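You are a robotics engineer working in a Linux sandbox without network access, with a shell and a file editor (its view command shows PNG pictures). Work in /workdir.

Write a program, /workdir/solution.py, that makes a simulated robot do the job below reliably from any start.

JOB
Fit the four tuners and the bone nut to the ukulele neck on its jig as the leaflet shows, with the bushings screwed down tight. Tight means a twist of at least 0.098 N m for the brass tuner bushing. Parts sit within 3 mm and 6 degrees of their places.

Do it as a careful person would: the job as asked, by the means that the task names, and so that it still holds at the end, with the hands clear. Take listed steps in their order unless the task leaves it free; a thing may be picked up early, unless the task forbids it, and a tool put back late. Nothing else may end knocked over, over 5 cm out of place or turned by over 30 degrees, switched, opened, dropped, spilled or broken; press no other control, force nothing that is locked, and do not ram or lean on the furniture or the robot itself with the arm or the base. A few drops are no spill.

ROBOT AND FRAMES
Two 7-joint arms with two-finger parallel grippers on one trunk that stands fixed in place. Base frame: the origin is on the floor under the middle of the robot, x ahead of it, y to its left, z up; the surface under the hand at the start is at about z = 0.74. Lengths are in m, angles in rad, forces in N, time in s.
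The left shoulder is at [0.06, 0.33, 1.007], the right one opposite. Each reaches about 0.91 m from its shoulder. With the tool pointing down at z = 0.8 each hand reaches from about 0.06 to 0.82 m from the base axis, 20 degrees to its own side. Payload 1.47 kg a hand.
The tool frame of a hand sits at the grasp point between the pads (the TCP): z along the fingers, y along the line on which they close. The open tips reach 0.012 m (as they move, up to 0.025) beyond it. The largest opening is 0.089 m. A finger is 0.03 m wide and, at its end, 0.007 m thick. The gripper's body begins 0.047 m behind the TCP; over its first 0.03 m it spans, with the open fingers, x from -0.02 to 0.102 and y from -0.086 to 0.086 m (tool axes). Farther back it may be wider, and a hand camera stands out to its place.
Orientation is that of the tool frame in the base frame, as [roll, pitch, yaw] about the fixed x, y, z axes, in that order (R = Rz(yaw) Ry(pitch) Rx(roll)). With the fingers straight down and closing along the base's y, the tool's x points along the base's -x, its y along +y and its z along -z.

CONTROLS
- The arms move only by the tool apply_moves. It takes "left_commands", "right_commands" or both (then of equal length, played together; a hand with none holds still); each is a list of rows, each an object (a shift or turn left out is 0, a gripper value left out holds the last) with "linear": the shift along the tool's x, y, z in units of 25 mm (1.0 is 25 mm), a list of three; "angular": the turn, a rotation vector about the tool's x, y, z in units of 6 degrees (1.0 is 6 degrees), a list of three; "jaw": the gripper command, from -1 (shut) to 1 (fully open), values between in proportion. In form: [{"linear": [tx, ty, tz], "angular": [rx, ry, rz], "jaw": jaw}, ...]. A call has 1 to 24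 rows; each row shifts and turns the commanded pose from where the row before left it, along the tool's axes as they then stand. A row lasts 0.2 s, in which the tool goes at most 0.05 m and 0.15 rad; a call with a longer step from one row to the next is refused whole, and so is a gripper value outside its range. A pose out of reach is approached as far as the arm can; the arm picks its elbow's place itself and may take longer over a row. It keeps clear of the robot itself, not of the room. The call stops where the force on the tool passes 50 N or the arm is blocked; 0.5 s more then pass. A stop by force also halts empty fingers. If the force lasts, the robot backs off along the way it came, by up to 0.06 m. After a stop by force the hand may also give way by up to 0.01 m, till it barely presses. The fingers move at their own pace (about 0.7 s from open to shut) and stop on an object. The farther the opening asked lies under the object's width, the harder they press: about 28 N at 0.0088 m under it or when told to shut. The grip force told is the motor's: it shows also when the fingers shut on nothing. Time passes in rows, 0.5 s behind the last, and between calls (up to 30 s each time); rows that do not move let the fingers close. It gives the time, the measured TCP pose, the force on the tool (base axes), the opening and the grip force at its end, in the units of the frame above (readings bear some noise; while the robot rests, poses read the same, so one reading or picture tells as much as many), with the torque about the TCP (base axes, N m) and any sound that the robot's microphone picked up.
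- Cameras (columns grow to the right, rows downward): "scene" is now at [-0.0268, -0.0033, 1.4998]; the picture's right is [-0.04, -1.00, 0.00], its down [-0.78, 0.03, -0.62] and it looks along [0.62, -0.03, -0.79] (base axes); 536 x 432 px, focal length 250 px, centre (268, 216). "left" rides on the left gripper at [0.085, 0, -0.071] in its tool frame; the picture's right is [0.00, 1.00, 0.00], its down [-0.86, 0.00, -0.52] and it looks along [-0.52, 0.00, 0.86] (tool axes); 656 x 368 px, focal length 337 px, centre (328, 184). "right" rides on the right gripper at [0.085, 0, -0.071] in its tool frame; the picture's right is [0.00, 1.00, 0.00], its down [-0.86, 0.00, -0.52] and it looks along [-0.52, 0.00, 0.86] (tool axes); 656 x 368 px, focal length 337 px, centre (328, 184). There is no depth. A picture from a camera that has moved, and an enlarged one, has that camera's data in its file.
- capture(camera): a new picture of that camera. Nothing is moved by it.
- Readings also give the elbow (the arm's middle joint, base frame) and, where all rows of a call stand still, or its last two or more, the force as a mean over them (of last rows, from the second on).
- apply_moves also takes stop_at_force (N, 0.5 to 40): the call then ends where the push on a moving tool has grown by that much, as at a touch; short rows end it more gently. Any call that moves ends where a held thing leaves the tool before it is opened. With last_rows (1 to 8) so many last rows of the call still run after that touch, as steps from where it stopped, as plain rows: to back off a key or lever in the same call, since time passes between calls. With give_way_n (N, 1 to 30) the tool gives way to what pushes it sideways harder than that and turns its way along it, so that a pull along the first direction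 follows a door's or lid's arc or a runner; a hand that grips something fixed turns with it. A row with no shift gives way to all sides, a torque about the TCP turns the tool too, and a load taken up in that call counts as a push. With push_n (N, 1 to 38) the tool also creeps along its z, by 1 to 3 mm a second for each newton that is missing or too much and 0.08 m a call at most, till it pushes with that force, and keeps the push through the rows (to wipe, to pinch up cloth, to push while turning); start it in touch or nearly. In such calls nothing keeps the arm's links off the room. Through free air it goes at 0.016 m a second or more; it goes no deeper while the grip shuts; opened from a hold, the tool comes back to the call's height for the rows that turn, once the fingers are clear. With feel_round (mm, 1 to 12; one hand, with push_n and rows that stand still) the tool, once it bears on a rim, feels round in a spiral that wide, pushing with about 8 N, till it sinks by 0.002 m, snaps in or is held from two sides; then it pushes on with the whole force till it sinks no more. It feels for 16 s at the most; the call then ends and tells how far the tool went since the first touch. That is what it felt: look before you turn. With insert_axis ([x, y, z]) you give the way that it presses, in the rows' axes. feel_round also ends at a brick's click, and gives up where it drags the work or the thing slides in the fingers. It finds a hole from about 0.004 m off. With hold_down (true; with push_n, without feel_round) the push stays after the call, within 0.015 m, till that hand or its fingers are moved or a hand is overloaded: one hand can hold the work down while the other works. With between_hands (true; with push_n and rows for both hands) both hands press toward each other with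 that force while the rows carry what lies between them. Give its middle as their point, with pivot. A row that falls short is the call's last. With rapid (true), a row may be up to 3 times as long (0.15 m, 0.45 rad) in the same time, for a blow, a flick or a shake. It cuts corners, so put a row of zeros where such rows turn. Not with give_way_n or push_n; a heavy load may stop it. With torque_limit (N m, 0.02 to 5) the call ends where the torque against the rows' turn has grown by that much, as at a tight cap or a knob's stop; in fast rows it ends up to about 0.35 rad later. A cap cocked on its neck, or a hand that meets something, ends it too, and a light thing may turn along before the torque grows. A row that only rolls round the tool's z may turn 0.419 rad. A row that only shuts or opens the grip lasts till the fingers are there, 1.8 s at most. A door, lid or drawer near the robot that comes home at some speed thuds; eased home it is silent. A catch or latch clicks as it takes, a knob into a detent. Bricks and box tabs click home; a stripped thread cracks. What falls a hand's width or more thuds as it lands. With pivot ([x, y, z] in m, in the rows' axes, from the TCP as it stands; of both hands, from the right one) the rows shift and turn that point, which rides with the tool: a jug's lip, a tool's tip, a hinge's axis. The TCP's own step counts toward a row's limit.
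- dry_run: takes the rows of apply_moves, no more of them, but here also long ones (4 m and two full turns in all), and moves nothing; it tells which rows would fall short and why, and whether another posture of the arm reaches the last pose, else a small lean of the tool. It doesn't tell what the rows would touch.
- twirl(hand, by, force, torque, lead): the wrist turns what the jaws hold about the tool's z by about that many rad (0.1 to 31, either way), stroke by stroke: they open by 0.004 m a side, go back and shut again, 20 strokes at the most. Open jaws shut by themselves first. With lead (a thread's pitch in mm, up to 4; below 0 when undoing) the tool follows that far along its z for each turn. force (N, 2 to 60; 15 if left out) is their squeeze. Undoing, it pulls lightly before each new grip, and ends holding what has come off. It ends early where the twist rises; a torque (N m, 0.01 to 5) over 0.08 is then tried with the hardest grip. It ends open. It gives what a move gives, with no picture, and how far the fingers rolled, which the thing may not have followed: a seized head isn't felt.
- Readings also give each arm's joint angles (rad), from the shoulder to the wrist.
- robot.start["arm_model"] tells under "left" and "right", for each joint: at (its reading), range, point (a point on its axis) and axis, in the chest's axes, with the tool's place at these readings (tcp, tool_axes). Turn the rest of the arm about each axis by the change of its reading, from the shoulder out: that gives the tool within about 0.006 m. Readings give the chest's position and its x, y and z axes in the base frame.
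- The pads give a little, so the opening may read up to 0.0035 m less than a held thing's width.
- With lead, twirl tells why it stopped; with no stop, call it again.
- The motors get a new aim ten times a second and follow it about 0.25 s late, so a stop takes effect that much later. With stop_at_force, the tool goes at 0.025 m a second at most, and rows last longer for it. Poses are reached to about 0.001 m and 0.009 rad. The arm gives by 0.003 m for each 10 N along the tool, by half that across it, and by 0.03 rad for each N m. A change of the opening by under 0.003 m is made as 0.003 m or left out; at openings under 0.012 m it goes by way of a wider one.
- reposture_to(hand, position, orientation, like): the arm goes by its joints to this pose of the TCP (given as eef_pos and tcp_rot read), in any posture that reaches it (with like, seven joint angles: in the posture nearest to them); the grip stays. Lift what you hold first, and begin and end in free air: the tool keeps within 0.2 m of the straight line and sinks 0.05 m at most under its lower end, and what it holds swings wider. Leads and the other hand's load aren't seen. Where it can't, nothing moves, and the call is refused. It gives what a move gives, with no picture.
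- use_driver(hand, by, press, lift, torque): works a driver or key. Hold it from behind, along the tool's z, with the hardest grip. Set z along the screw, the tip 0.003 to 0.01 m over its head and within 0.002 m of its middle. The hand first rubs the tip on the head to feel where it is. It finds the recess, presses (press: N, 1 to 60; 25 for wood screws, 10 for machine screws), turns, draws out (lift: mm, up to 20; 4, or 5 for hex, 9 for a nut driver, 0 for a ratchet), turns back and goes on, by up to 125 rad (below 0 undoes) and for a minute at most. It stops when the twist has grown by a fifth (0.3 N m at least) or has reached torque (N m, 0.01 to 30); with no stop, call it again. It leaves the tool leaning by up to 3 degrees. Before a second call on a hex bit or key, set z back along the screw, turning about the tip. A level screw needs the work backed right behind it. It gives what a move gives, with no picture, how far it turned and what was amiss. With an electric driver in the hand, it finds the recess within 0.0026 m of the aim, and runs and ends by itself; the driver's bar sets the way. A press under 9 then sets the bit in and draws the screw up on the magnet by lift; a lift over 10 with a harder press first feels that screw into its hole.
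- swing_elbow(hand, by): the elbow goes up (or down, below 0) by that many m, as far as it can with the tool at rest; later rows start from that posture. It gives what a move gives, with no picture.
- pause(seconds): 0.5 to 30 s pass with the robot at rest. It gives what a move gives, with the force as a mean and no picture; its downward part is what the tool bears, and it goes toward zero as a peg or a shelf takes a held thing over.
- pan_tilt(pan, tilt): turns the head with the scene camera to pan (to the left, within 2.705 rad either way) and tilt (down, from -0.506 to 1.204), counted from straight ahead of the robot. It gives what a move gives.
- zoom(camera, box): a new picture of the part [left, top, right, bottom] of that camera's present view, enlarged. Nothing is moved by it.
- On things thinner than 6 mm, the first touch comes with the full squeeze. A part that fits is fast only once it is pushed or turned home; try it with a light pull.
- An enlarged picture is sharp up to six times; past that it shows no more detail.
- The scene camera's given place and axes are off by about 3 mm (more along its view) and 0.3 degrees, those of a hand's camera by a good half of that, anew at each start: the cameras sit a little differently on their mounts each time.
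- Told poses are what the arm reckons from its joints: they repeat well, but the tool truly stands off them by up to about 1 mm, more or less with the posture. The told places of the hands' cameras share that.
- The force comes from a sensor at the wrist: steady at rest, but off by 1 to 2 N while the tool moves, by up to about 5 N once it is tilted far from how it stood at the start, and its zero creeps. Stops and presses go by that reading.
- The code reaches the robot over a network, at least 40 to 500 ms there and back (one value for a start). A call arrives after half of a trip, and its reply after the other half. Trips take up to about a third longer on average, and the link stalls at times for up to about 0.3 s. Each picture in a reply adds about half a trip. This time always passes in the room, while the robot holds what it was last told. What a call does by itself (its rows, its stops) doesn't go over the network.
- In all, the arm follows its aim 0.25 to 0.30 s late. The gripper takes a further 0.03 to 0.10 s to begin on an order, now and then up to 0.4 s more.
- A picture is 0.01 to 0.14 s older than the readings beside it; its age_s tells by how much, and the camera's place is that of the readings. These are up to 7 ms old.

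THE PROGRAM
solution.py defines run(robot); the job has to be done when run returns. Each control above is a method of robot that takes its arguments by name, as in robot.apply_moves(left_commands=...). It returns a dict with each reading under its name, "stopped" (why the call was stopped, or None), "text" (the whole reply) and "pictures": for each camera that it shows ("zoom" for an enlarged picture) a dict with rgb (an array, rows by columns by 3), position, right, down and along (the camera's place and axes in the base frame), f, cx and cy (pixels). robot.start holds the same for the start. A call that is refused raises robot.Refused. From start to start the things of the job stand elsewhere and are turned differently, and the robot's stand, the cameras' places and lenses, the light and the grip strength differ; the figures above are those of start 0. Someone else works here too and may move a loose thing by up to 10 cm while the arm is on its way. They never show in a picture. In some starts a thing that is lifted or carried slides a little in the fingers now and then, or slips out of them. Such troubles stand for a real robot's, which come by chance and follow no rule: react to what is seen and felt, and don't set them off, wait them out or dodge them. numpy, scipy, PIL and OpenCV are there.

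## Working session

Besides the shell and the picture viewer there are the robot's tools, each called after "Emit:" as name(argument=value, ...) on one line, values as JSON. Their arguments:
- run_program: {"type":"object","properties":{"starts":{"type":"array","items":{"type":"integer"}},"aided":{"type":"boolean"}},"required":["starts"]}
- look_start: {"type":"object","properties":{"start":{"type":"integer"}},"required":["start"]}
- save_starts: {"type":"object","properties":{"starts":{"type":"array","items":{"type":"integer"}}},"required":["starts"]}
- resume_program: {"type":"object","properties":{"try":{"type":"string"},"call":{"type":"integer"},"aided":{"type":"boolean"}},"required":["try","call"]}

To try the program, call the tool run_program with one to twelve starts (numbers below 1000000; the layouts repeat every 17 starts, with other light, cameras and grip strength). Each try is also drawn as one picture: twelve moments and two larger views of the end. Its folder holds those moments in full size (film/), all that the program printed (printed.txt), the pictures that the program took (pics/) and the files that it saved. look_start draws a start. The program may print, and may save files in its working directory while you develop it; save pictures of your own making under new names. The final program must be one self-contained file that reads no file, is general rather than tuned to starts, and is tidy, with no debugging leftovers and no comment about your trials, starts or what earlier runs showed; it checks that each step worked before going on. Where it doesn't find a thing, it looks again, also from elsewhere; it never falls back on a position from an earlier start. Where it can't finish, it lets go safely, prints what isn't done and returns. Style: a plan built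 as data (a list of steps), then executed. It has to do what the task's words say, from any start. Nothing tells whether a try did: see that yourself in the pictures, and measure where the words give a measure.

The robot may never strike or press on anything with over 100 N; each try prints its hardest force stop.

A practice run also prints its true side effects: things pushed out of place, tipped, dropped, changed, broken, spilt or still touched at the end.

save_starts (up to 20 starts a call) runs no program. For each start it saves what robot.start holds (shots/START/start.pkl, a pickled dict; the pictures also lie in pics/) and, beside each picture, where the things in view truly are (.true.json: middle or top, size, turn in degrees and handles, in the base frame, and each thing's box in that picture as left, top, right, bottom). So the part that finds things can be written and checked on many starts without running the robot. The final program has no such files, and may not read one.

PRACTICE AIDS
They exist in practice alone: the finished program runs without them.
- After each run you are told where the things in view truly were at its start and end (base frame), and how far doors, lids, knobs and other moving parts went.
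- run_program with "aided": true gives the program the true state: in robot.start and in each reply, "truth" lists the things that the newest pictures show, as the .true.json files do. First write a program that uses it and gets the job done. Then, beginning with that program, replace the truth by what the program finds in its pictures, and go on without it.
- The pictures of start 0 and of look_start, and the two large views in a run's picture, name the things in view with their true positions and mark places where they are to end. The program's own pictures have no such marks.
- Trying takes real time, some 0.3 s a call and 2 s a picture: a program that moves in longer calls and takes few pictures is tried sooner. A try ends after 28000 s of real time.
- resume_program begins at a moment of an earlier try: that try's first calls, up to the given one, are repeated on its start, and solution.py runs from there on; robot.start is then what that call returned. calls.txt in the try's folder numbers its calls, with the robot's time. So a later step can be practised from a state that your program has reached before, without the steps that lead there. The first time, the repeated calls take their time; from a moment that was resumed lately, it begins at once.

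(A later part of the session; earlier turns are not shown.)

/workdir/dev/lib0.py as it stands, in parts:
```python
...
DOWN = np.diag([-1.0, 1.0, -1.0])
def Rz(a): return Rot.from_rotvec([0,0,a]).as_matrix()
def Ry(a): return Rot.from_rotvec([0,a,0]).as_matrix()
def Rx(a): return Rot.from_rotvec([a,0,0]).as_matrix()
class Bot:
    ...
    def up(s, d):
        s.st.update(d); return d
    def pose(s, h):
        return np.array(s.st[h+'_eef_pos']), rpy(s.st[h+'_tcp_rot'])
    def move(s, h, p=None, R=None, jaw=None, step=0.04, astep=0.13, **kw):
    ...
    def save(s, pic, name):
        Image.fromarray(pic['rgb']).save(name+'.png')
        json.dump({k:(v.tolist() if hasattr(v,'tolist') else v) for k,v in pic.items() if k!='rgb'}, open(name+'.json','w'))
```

```bash
cd /workdir; ls -R runs/003_start0; cat runs/003_start0/calls.txt
```

```text
runs/003_start0:
calls.txt
film
film.png
pics
printed.txt
solution.py

runs/003_start0/film:
00_0s.png
01_0s.png
02_6s.png
03_6s.png
04_6s.png
05_6s.png
06_11s.png
07_11s.png
08_11s.png
09_11s.png
10_11s.png
11_11s.png

runs/003_start0/pics:
000_left.json
000_left.png
000_right.json
000_right.png
000_scene.json
000_scene.png
003_right.json
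003_right.png
004_zoom.json
004_zoom.png
007_right.json
007_right.png
009_right.json
009_right.png
011_scene.json
011_scene.png
012_zoom.json
012_zoom.png
1 1.3 s apply_moves
2 3.8 s apply_moves
3 3.9 s capture
4 4.2 s zoom
5 5.7 s apply_moves
6 5.9 s capture
7 7.7 s apply_moves
8 7.8 s capture
9 10.4 s apply_moves
10 10.6 s capture
11 10.8 s zoom
```

View /workdir/runs/003_start0/film.png

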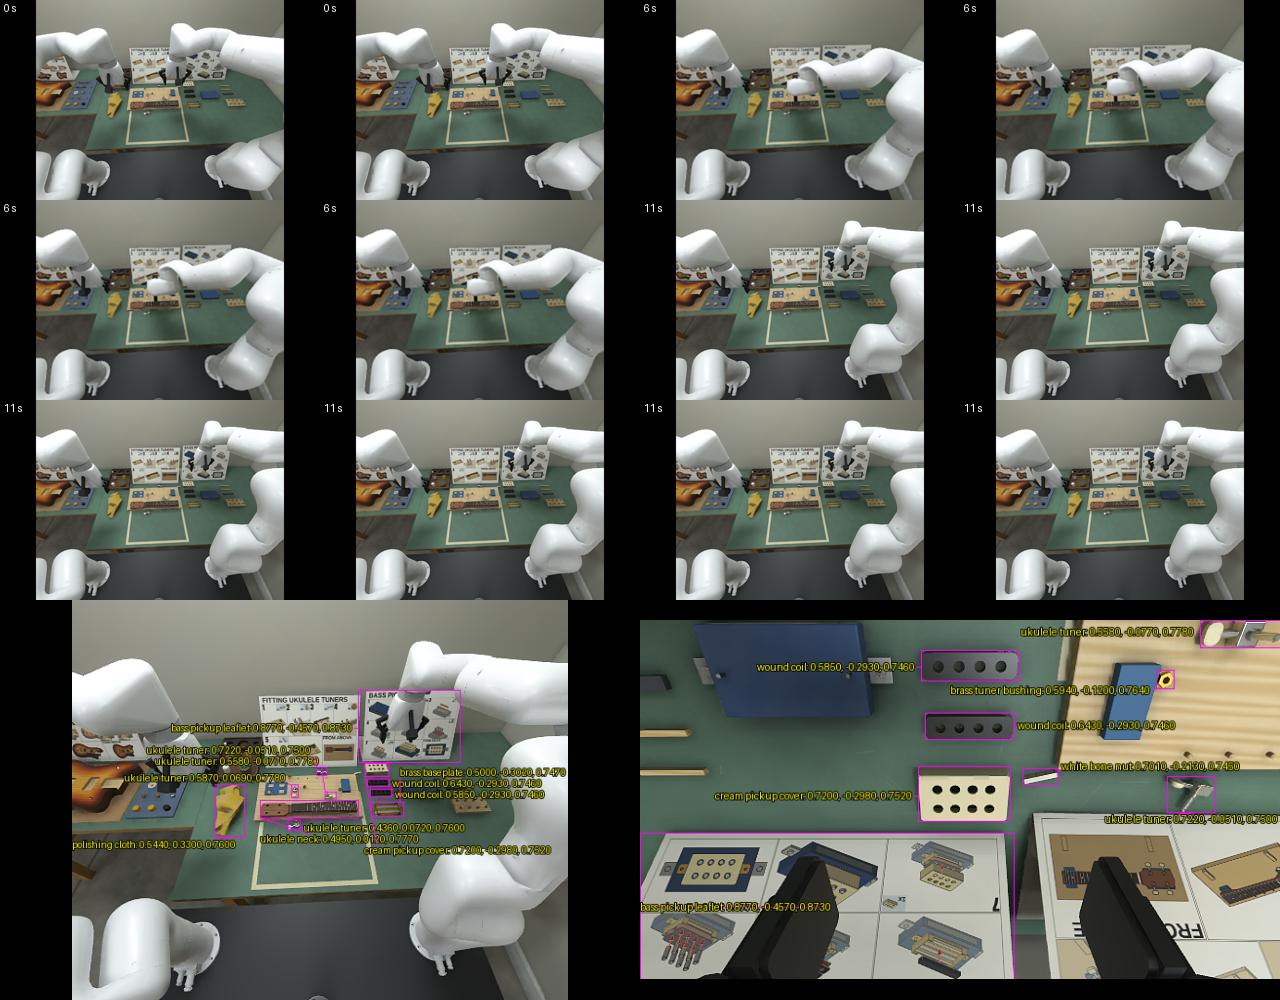

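View /workdir/runs/003_start0/pics/012_zoom.png

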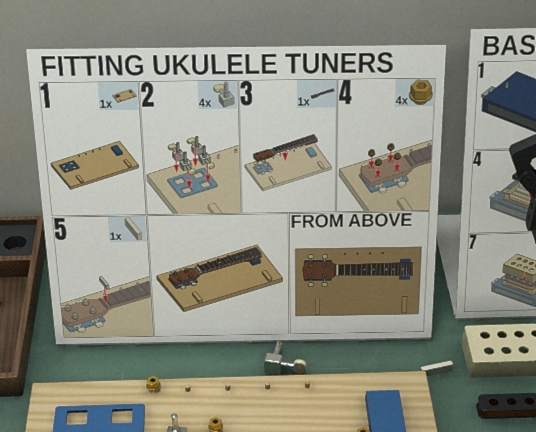

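View /workdir/runs/003_start0/pics/007_right.png

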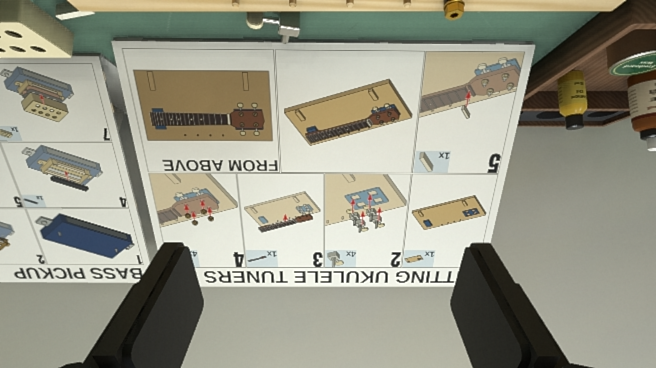

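```bash
cd /workdir; cat dev/lib0.py > solution.py; cat >> solution.py <<'E'
def zoomat(robot, cam, u, v, k):
    w,h = 656/k, 368/k
    u = min(max(u, w/2), 656-w/2); v = min(max(v, h/2), 368-h/2)
    return robot.zoom(camera=cam, box=[u-w/2, v-h/2, u+w/2, v+h/2])
def proj(pic, P):
    d = np.array(P)-pic['position']; z = d@pic['along']
    return pic['cx']+pic['f']*(d@pic['right'])/z, pic['cy']+pic['f']*(d@pic['down'])/z
def run(robot):
    b = Bot(robot)
    d = b.move('left', [0.40, 0.35, 1.05], DOWN)
    d = b.move('right', [0.55, 0.0, 0.95], Ry(-0.9) @ DOWN)
    for u,v in [(445,215),(360,205),(280,210),(195,205),(465,110),(345,112),(205,108)]:
        zoomat(robot,'right',u,v,3.6)
    # parts
    for P in ([0.60,0.16,0.76],[0.587,0.069,0.778],[0.495,0.15,0.78],[0.495,0.09,0.78],[0.495,-0.14,0.78],[0.60,-0.14,0.77],[0.701,-0.213,0.745],[0.722,-0.051,0.75]):
        P=np.array(P)
        b.move('right', P+[-0.01,0,0.11], DOWN)
        pic = robot.capture(camera='right')['pictures']['right']
        zoomat(robot,'right',*proj(pic,P),2.5)
E
```

```text
(no output)
```

Emit:
run_program(starts=[0])

```text
start 0: the program ran to its end; ended at 23 s after 33 calls; force stops 0; side effects: none; picture: runs/004_start0/film.png
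truly, at the start (base frame, m): ukulele tuner middle [0.436, 0.072, 0.76], turned 18.0 degrees; ukulele tuner middle [0.587, 0.069, 0.778], turned 81.0 degrees; ukulele tuner middle [0.558, -0.077, 0.778], turned -180.0 degrees; ukulele tuner middle [0.722, -0.051, 0.75], turned -62.0 degrees; ukulele neck middle [0.495, 0.012, 0.777], turned -90.0 degrees; white bone nut middle [0.701, -0.213, 0.745], turned 14.0 degrees; brass tuner bushing middle [0.592, 0.165, 0.764], turned -118.0 degrees; brass tuner bushing middle [0.614, 0.028, 0.764], turned 83.0 degrees; brass tuner bushing middle [0.674, 0.093, 0.764], turned -150.0 degrees; brass tuner bushing middle [0.594, -0.12, 0.764], turned 82.0 degrees; polishing cloth middle [0.544, 0.33, 0.76], its own corners [[0.553, 0.29, 0.741], [0.618, 0.35, 0.741], [0.566, 0.271, 0.765], [0.422, 0.364, 0.741]], 22% lying open; tuner jig board middle [0.575, 0.012, 0.755], turned -90.0 degrees; brass baseplate middle [0.5, -0.302, 0.747], turned -90.0 degrees; wound coil middle [0.585, -0.293, 0.746], turned -90.0 degrees; wound coil middle [0.643, -0.293, 0.746], turned -90.0 degrees; cream pickup cover middle [0.72, -0.298, 0.752], turned -90.0 degrees
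truly, at the end (base frame, m): ukulele tuner middle [0.436, 0.072, 0.76], turned 18.0 degrees; ukulele tuner middle [0.587, 0.069, 0.778], turned 81.0 degrees; ukulele tuner middle [0.558, -0.077, 0.778], turned -180.0 degrees; ukulele tuner middle [0.722, -0.051, 0.75], turned -62.0 degrees; ukulele neck middle [0.495, 0.012, 0.777], turned -90.0 degrees; white bone nut middle [0.701, -0.213, 0.745], turned 14.0 degrees; brass tuner bushing middle [0.592, 0.165, 0.764], turned -118.0 degrees; brass tuner bushing middle [0.614, 0.028, 0.764], turned 83.0 degrees; brass tuner bushing middle [0.674, 0.093, 0.764], turned -150.0 degrees; brass tuner bushing middle [0.594, -0.12, 0.764], turned 82.0 degrees; ukulele neck leaflet middle [0.85, -0.006, 0.873], turned -91.0 degrees; tuner jig board middle [0.575, 0.012, 0.755], turned -90.0 degrees; cream pickup cover middle [0.72, -0.298, 0.752], turned -90.0 degrees; wound coil middle [0.643, -0.293, 0.746], turned -90.0 degrees; wound coil middle [0.585, -0.293, 0.746], turned -90.0 degrees; polishing cloth middle [0.544, 0.33, 0.76], its own corners [[0.553, 0.29, 0.741], [0.618, 0.35, 0.741], [0.566, 0.271, 0.765], [0.422, 0.364, 0.741]], 22% lying open
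```

```bash
cd /workdir; cat > dev/mont.py <<'E'
import sys
from PIL import Image, ImageDraw
def mont(files, out, cols=2, rot=0, scale=1.0, label=True):
    ims=[Image.open(f).convert('RGB') for f in files]
    if rot: ims=[i.rotate(rot,expand=True) for i in ims]
    if scale!=1: ims=[i.resize((int(i.width*scale),int(i.height*scale)),Image.LANCZOS) for i in ims]
    w=max(i.width for i in ims);h=max(i.height for i in ims)
    rows=(len(ims)+cols-1)//cols
    M=Image.new('RGB',(w*cols,h*rows))
    for k,i in enumerate(ims):
        if label: ImageDraw.Draw(i).text((3,3),files[k].split('/')[-1],fill=(255,0,255))
        M.paste(i,((k%cols)*w,(k//cols)*h))
    M.save(out)
if __name__=='__main__':
    mont(sys.argv[5:],sys.argv[1],int(sys.argv[2]),int(sys.argv[3]),float(sys.argv[4]))
E
mkdir -p v; ls runs/004_start0/pics/*.png; P=runs/004_start0/pics; python3 dev/mont.py v/a.png 2 180 1 $P/004_zoom.png $P/005_zoom.png $P/006_zoom.png $P/007_zoom.png $P/008_zoom.png $P/009_zoom.png
```

```text
runs/004_start0/pics/000_left.png
runs/004_start0/pics/000_right.png
runs/004_start0/pics/000_scene.png
runs/004_start0/pics/003_zoom.png
runs/004_start0/pics/004_zoom.png
runs/004_start0/pics/005_zoom.png
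runs/004_start0/pics/006_zoom.png
runs/004_start0/pics/007_zoom.png
runs/004_start0/pics/008_zoom.png
runs/004_start0/pics/010_zoom.png
runs/004_start0/pics/012_right.png
runs/004_start0/pics/013_zoom.png
runs/004_start0/pics/015_right.png
runs/004_start0/pics/016_zoom.png
runs/004_start0/pics/019_right.png
runs/004_start0/pics/020_zoom.png
runs/004_start0/pics/022_right.png
runs/004_start0/pics/023_zoom.png
runs/004_start0/pics/025_right.png
runs/004_start0/pics/026_zoom.png
runs/004_start0/pics/029_right.png
runs/004_start0/pics/030_zoom.png
runs/004_start0/pics/032_right.png
runs/004_start0/pics/033_zoom.png
runs/004_start0/pics/035_right.png
runs/004_start0/pics/036_zoom.pngTraceback (most recent call last):
  File "/workdir/dev/mont.py", line 15, in <module>
    mont(sys.argv[5:],sys.argv[1],int(sys.argv[2]),int(sys.argv[3]),float(sys.argv[4]))
    ~~~~^^^^^^^^^^^^^^^^^^^^^^^^^^^^^^^^^^^^^^^^^^^^^^^^^^^^^^^^^^^^^^^^^^^^^^^^^^^^^^^
  File "/workdir/dev/mont.py", line 4, in mont
    ims=[Image.open(f).convert('RGB') for f in files]
         ~~~~~~~~~~^^^
    fp = builtins.open(filename, "rb")
FileNotFoundError: [Errno 2] No such file or directory: 'runs/004_start0/pics/009_zoom.png'
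```

View /workdir/v/a.png

```text
The path /workdir/v/a.png does not exist. Please provide a valid path.
```

```bash
cd /workdir; P=runs/004_start0/pics; python3 dev/mont.py v/a.png 2 180 1 $P/00[3-8]_zoom.png $P/010_zoom.png;  python3 dev/mont.py v/b.png 2 180 1 $P/01[3-9]_zoom.png $P/0[23]*_zoom.png; python3 dev/mont.py v/c.png 2 180 1 $P/0[123]*_right.png
```

```text
(no output)
```

View /workdir/v/a.png

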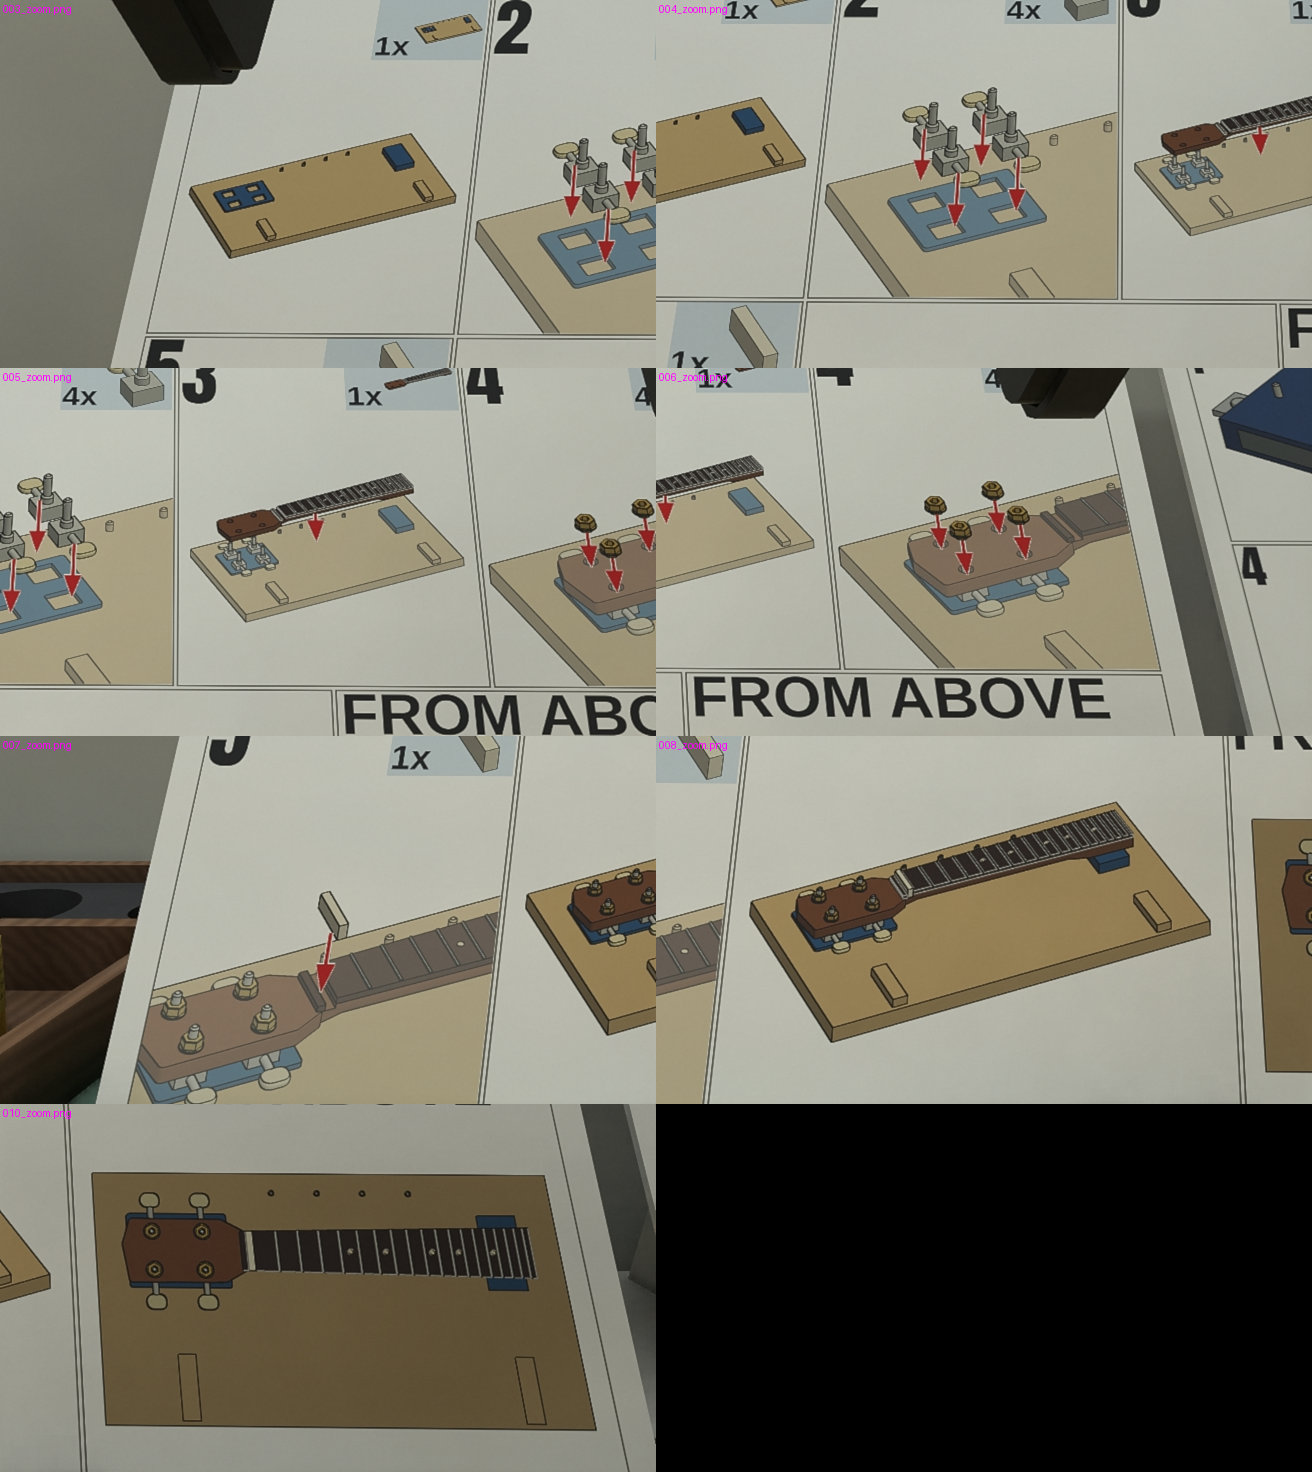

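View /workdir/v/b.png

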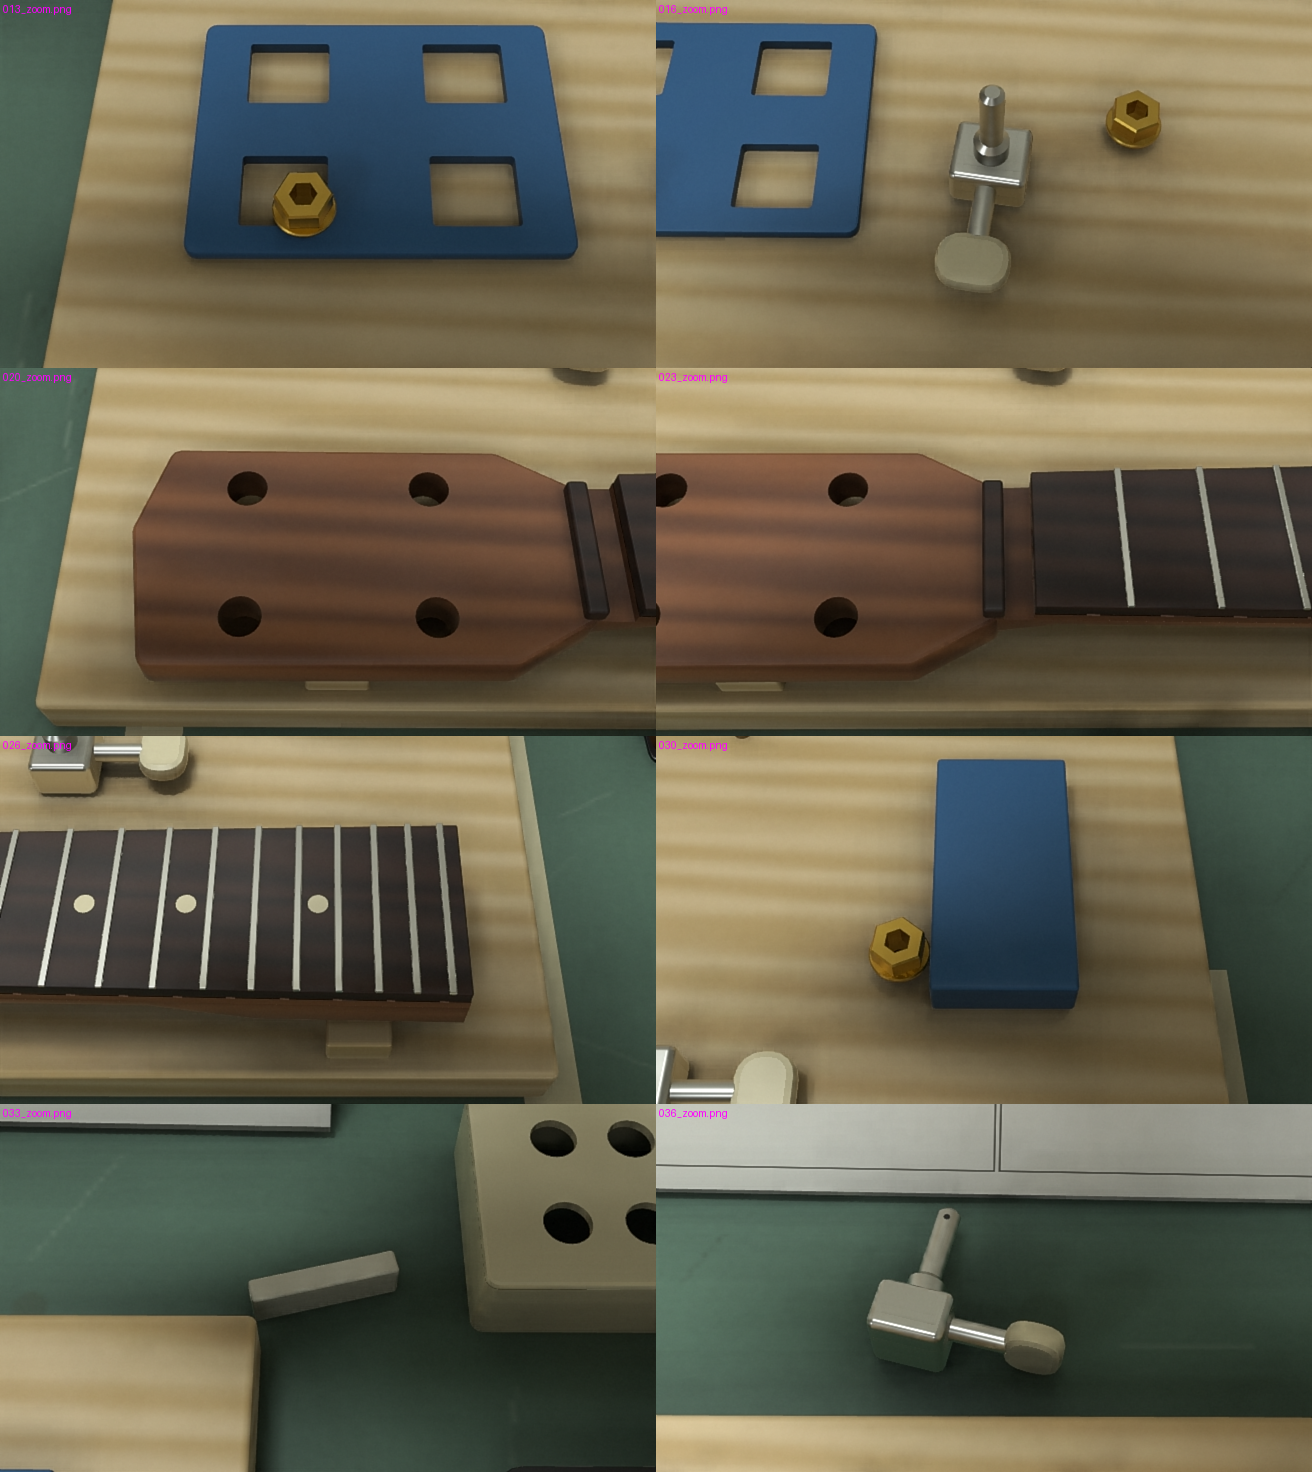

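```bash
cd /workdir; cat >> dev/lib0.py <<'E'
def zoomat(robot, cam, u, v, k):
    w,h = 656/k, 368/k
    u = min(max(u, w/2), 656-w/2); v = min(max(v, h/2), 368-h/2)
    return robot.zoom(camera=cam, box=[u-w/2, v-h/2, u+w/2, v+h/2])['pictures']['zoom']
def proj(pic, P):
    d = np.array(P)-pic['position']; z = d@pic['along']
    return pic['cx']+pic['f']*(d@pic['right'])/z, pic['cy']+pic['f']*(d@pic['down'])/z
CAMP = np.array([0.085,0,-0.071]); CAMR = np.array([[0,1,0],[-0.8557,0,-0.5175],[-0.5175,0,0.8557]]).T
def shot(b, h, P, k, name):
    p,R = b.pose(h)
    C = R@CAMR
    pic = dict(position=p+R@CAMP, right=C[:,0], down=C[:,1], along=C[:,2], f=337, cx=328, cy=184)
    u,v = proj(pic,P)
    w,hh = 656/k, 368/k
    u = min(max(u, w/2), 656-w/2); v = min(max(v, hh/2), 368-hh/2)
    d = b.r.zoom(camera=h, box=[u-w/2, v-hh/2, u+w/2, v+hh/2])
    z = d['pictures']['zoom']
    z['tcp']=p; z['rot']=R; z['state']={k:v for k,v in b.st.items() if k.startswith(('left','right'))}
    b.save(z, name); return z
E
cat dev/lib0.py > solution.py; cat >> solution.py <<'E'
def run(robot):
    b = Bot(robot)
    def rep(h, p):
        a = b.pose(h)[0]; b.up(robot.pause(seconds=0.5)); c = b.pose(h)[0]
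        print(h, np.round((a-p)*1000,1), np.round((c-p)*1000,1), b.st[h+'_tcp_rot'], b.st[h+'_joint angles'][6], [v for k,v in b.st.items() if k.startswith(h+' joints allow')])
    b.move('left', [0.40, 0.45, 1.05], DOWN)
    P = np.array([0.605,0.15,0.761])
    i=0
    for yaw,dz in [(0,0.10),(0.7,0.10),(1.4,0.10),(0.7,0.16),(0,0.16),(-0.8,0.10),(-1.57,0.10),(-2.3,0.10),(-3.1,0.10),(-1.57,0.16),(0,0.06)]:
        p = P+[0,0,dz]
        b.move('right', p, Rz(yaw)@DOWN); rep('right',p)
        shot(b,'right',P,2.5,f'cal{i:02d}'); i+=1
    d = robot.zoom(camera='right', box=[100,100,300,300]); print(d.keys(), d['pictures']['zoom']['rgb'].shape, {k:v for k,v in d['pictures']['zoom'].items() if k!='rgb'})
    # fingers of the right hand seen by the left
    p=np.array([0.45,0.0,1.0])
    b.move('right', p, DOWN); rep('right',p)
    RL = Rx(-np.pi/2+0.5435)@Rz(-np.pi/2)@DOWN
    q = np.array([0.45,0.22,0.99]) - RL@CAMP
    b.move('left', q, RL); rep('left', q)
    print(RL@CAMR)
    for jaw in (1,0,-0.5,-0.75,-1):
        b.up(robot.apply_moves(right_commands=[{'jaw':jaw}])); b.up(robot.pause(seconds=0.5))
        print(jaw, b.st['right_grip_width'], b.st['right_gripper_force'])
        shot(b,'left',p+[0,0,-0.01],3,f'side{jaw}')
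        shot(b,'right',p+[0,0,-0.02],1 if jaw>-0.1 else 3,f'own{jaw}')
    shot(b,'left',p,1,'sidefull')
    b.move('right', p, Rz(-np.pi/2)@DOWN); rep('right',p)
    for jaw in (1,0,-0.5,-0.75,-1):
        b.up(robot.apply_moves(right_commands=[{'jaw':jaw}])); b.up(robot.pause(seconds=0.5))
        print(jaw, b.st['right_grip_width'], b.st['right_gripper_force'])
        shot(b,'left',p+[0,0,0.01],1.6,f'front{jaw}')
E
```

```text
(no output)
```

Emit:
run_program(starts=[2])

```text
start 2: the program ran to its end; ended at 102 s after 77 calls; force stops 0; side effects: none; picture: runs/005_start2/film.png
truly, at the start (base frame, m): ukulele tuner middle [0.558, 0.074, 0.778], turned -180.0 degrees; ukulele tuner middle [0.403, 0.004, 0.76], turned 76.0 degrees; ukulele tuner middle [0.573, -0.086, 0.778], turned -145.0 degrees; ukulele tuner middle [0.606, 0.077, 0.778], turned -16.0 degrees; ukulele neck middle [0.495, 0.013, 0.777], turned -90.0 degrees; white bone nut middle [0.698, 0.073, 0.745], turned -166.0 degrees; brass tuner bushing middle [0.63, -0.108, 0.764], turned 28.0 degrees; brass tuner bushing middle [0.61, -0.03, 0.764], turned 58.0 degrees; brass tuner bushing middle [0.673, -0.123, 0.764], turned -7.0 degrees; brass tuner bushing middle [0.596, -0.179, 0.764], turned 105.0 degrees; polishing cloth middle [0.544, 0.33, 0.76], its own corners [[0.553, 0.29, 0.741], [0.618, 0.35, 0.741], [0.565, 0.271, 0.765], [0.422, 0.364, 0.741]], 22% lying open; brass baseplate middle [0.5, -0.302, 0.747], turned -90.0 degrees; tuner jig board middle [0.575, 0.012, 0.755], turned -90.0 degrees; wound coil middle [0.585, -0.292, 0.746], turned -90.0 degrees; wound coil middle [0.643, -0.292, 0.746], turned -90.0 degrees; wax tin middle [0.74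, 0.293, 0.76], turned -90.0 degrees
truly, at the end (base frame, m): ukulele tuner middle [0.558, 0.074, 0.778], turned -180.0 degrees; ukulele tuner middle [0.403, 0.004, 0.76], turned 76.0 degrees; ukulele tuner middle [0.573, -0.086, 0.778], turned -145.0 degrees; ukulele tuner middle [0.606, 0.077, 0.778], turned -16.0 degrees; ukulele neck middle [0.495, 0.013, 0.777], turned -90.0 degrees; white bone nut middle [0.698, 0.073, 0.745], turned -166.0 degrees; brass tuner bushing middle [0.63, -0.108, 0.764], turned 28.0 degrees; brass tuner bushing middle [0.61, -0.03, 0.764], turned 58.0 degrees; brass tuner bushing middle [0.673, -0.123, 0.764], turned -7.0 degrees; brass tuner bushing middle [0.596, -0.179, 0.764], turned 105.0 degrees; tuner jig board middle [0.575, 0.012, 0.755], turned -90.0 degrees; polishing cloth middle [0.544, 0.33, 0.76], its own corners [[0.553, 0.29, 0.741], [0.618, 0.35, 0.741], [0.565, 0.271, 0.765], [0.422, 0.364, 0.741]], 22% lying open; brass baseplate middle [0.5, -0.302, 0.747], turned -90.0 degrees; ukulele neck leaflet middle [0.823, -0.005, 0.873], turned -91.0 degrees; wound coil middle [0.585, -0.292, 0.746], turned -90.0 degrees; wax tin middle [0.74, 0.293, 0.76], turned -90.0 degrees
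right [-5.5 -9.5  4. ] [-5.4 -9.4  5. ] [3.14, 0.0, -3.14] -2.538 [[5.585, -0.524]]
right [-5.7 -8.7  4.1] [-5.7 -8.8  4.1] [3.14, 0.0, -2.969] -2.705 [[5.76, -0.349]]
right [-5.4 -7.1  3.4] [-5.5 -7.2  3. ] [3.14, 0.007, -2.599] -3.004 [[6.109, 0.0]]
right [ -6.3  -7.1 -54.1] [ -6.3  -7.1 -54.1] [3.141, 0.007, -2.59] -3.011 [[6.109, 0.0]]
right [ -6.7  -7.8 -49.7] [ -6.9  -7.7 -49.6] [3.141, 0.005, -2.639] -2.962 [[6.109, -0.175]]
right [-5.9 -5.8  5.9] [-5.7 -5.8  6. ] [3.136, 0.009, 3.107] -2.412 [[5.585, -0.698]]
right [-5.1 -5.   3.7] [-5.1 -5.   3.8] [3.131, 0.003, 2.536] -1.843 [[4.887, -1.222]]
right [-5.1 -5.5  1.9] [-4.9 -4.4  1.9] [3.127, 0.002, 1.988] -1.278 [[4.363, -1.745]]
right [-4.9 -4.4  1.1] [-4.7 -4.4  1.3] [3.131, -0.009, 1.34] -0.627 [[3.665, -2.443]]
right [ -5.6  -5.4 -54.8] [ -5.5  -5.4 -54.5] [3.131, -0.009, 1.358] -0.644 [[3.665, -2.443]]
right [-3.  -2.7 10.7] [-3.  -2.5 11.1] [3.138, 0.004, 2.699] -1.963 [[5.061, -1.047]]
dict_keys(['stopped', 'text', '1.84 times; it has an f, cx and cy of its own', 'pictures']) (368, 656, 3) {'position': array([0.5247, 0.183 , 0.9019]), 'right': array([0.428 , 0.9037, 0.0038]), 'down': array([ 0.7708, -0.3673,  0.5205]), 'along': array([ 0.4718, -0.2199, -0.8539]), 'f': 620.1, 'cx': 563.5, 'cy': 154.6, 'age_s': 0.027}
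right [-0.4 -0.1 -1. ] [-0.1 -0.1 -0.7] [3.136, 0.002, 3.14] -2.429 [[5.411, -0.524]]
left [-15.2 102.2   8.6] [-15.4 102.7   8.6] [-2.901, 0.716, 2.206] -3.058 [[0.0, -6.283]]
[[ 1.00000000e+00  1.90003568e-16  1.14908083e-16]
 [ 1.14826996e-16  4.18034266e-04 -1.00001428e+00]
 [-1.90048856e-16  1.00001428e+00  4.18034266e-04]]
1 0.0889 0.2
0 0.0443 0.0
-0.5 0.0223 0.1
-0.75 0.0104 0.0
-1 0.0 22.3
right [-0.2 -0.3  0.6] [-0.5 -0.   1.5] [3.141, 0.0, 1.571] -0.86 [[3.84, -2.094]]
1 0.0889 0.0
0 0.0446 0.0
-0.5 0.0227 0.0
-0.75 0.0108 0.0
-1 0.0 23.1
```

```bash
cd /workdir; head -12 runs/005_start2/calls.txt; ls runs/005_start2 | head -40
```

```text
1 2.2 s apply_moves
2 6.2 s apply_moves
3 7.5 s pause
4 7.9 s zoom
5 9.5 s apply_moves
6 10.9 s pause
7 11.3 s zoom
8 14.2 s apply_moves
9 15.5 s pause
10 15.9 s zoom
11 18.2 s apply_moves
12 19.6 s pause
cal00.json
cal00.png
cal01.json
cal01.png
cal02.json
cal02.png
cal03.json
cal03.png
cal04.json
cal04.png
cal05.json
cal05.png
cal06.json
cal06.png
cal07.json
cal07.png
cal08.json
cal08.png
cal09.json
cal09.png
cal10.json
cal10.png
calls.txt
film
film.png
front-0.5.json
front-0.5.png
front-0.75.json
front-0.75.png
front-1.json
front-1.png
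front0.json
front0.png
front1.json
front1.png
own-0.5.json
own-0.5.png
own-0.75.json
own-0.75.png
own-1.json
```

View /workdir/runs/005_start2/film.png

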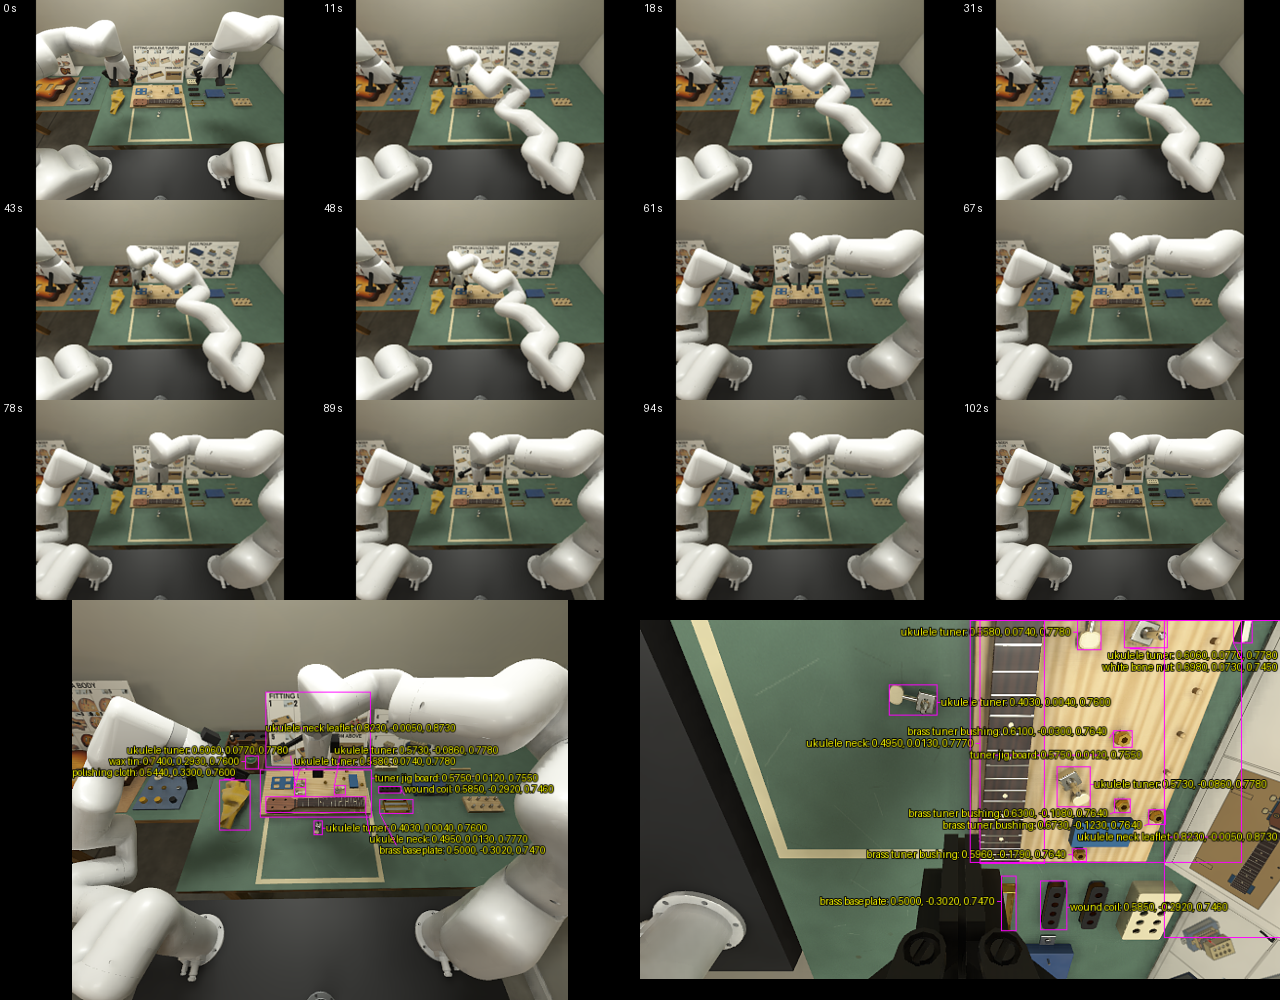

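```bash
cd /workdir; P=runs/005_start2; python3 dev/mont.py v/a.png 2 0 1 $P/side1.png $P/side-0.75.png $P/sidefull.png $P/front1.png $P/front-0.75.png $P/own1.png $P/own-0.5.png $P/own-0.75.png
```

```text
(no output)
```

View /workdir/v/a.png

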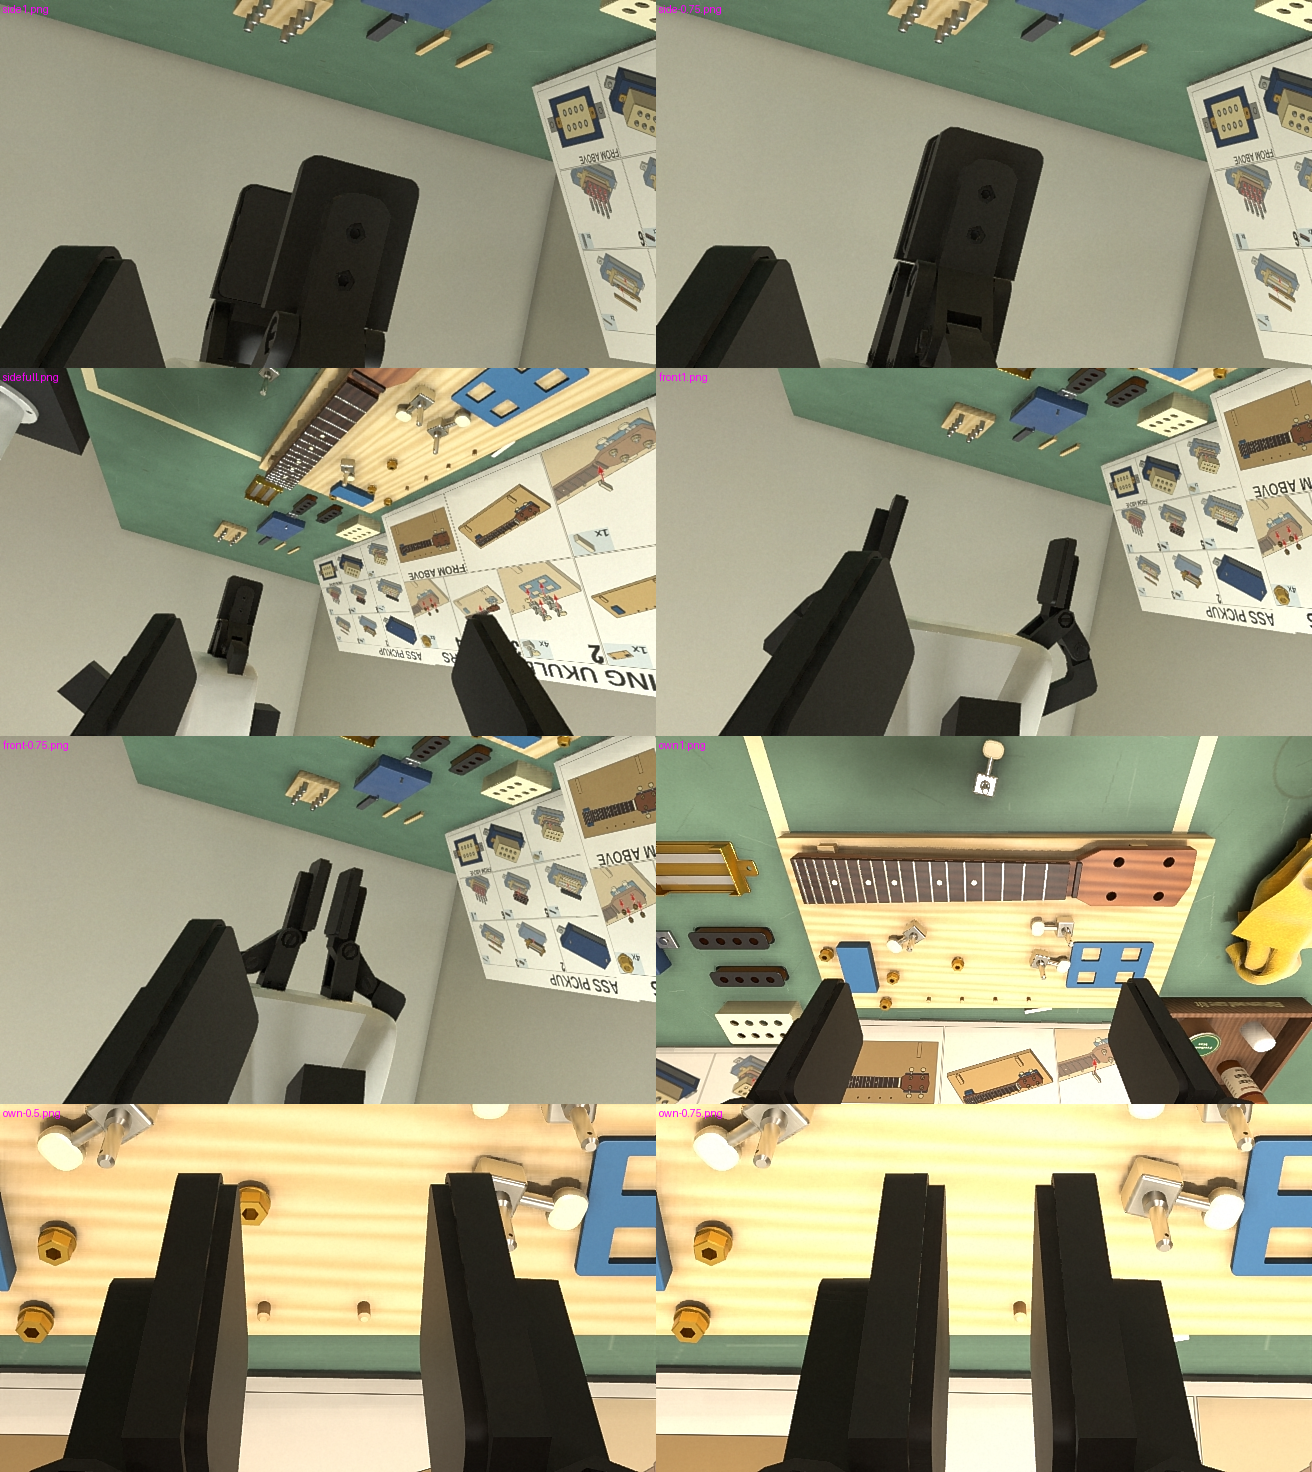

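```bash
cd /workdir; python3 - <<'E'
import pickle
from PIL import Image, ImageDraw
M=Image.new('RGB',(4*394,9*221))
for s in range(17):
    d=pickle.load(open(f'shots/{s}/start.pkl','rb'))
    for j,c in enumerate(['left','right']):
        im=Image.fromarray(d['pictures'][c]['rgb']).rotate(180).resize((394,221),Image.LANCZOS)
        ImageDraw.Draw(im).text((3,208),f'{s} {c}',fill=(255,0,255))
        k=s*2+j
        M.paste(im,((k%4)*394,(k//4)*221))
M.save('v/a.png')
E
```

```text
(no output)
```

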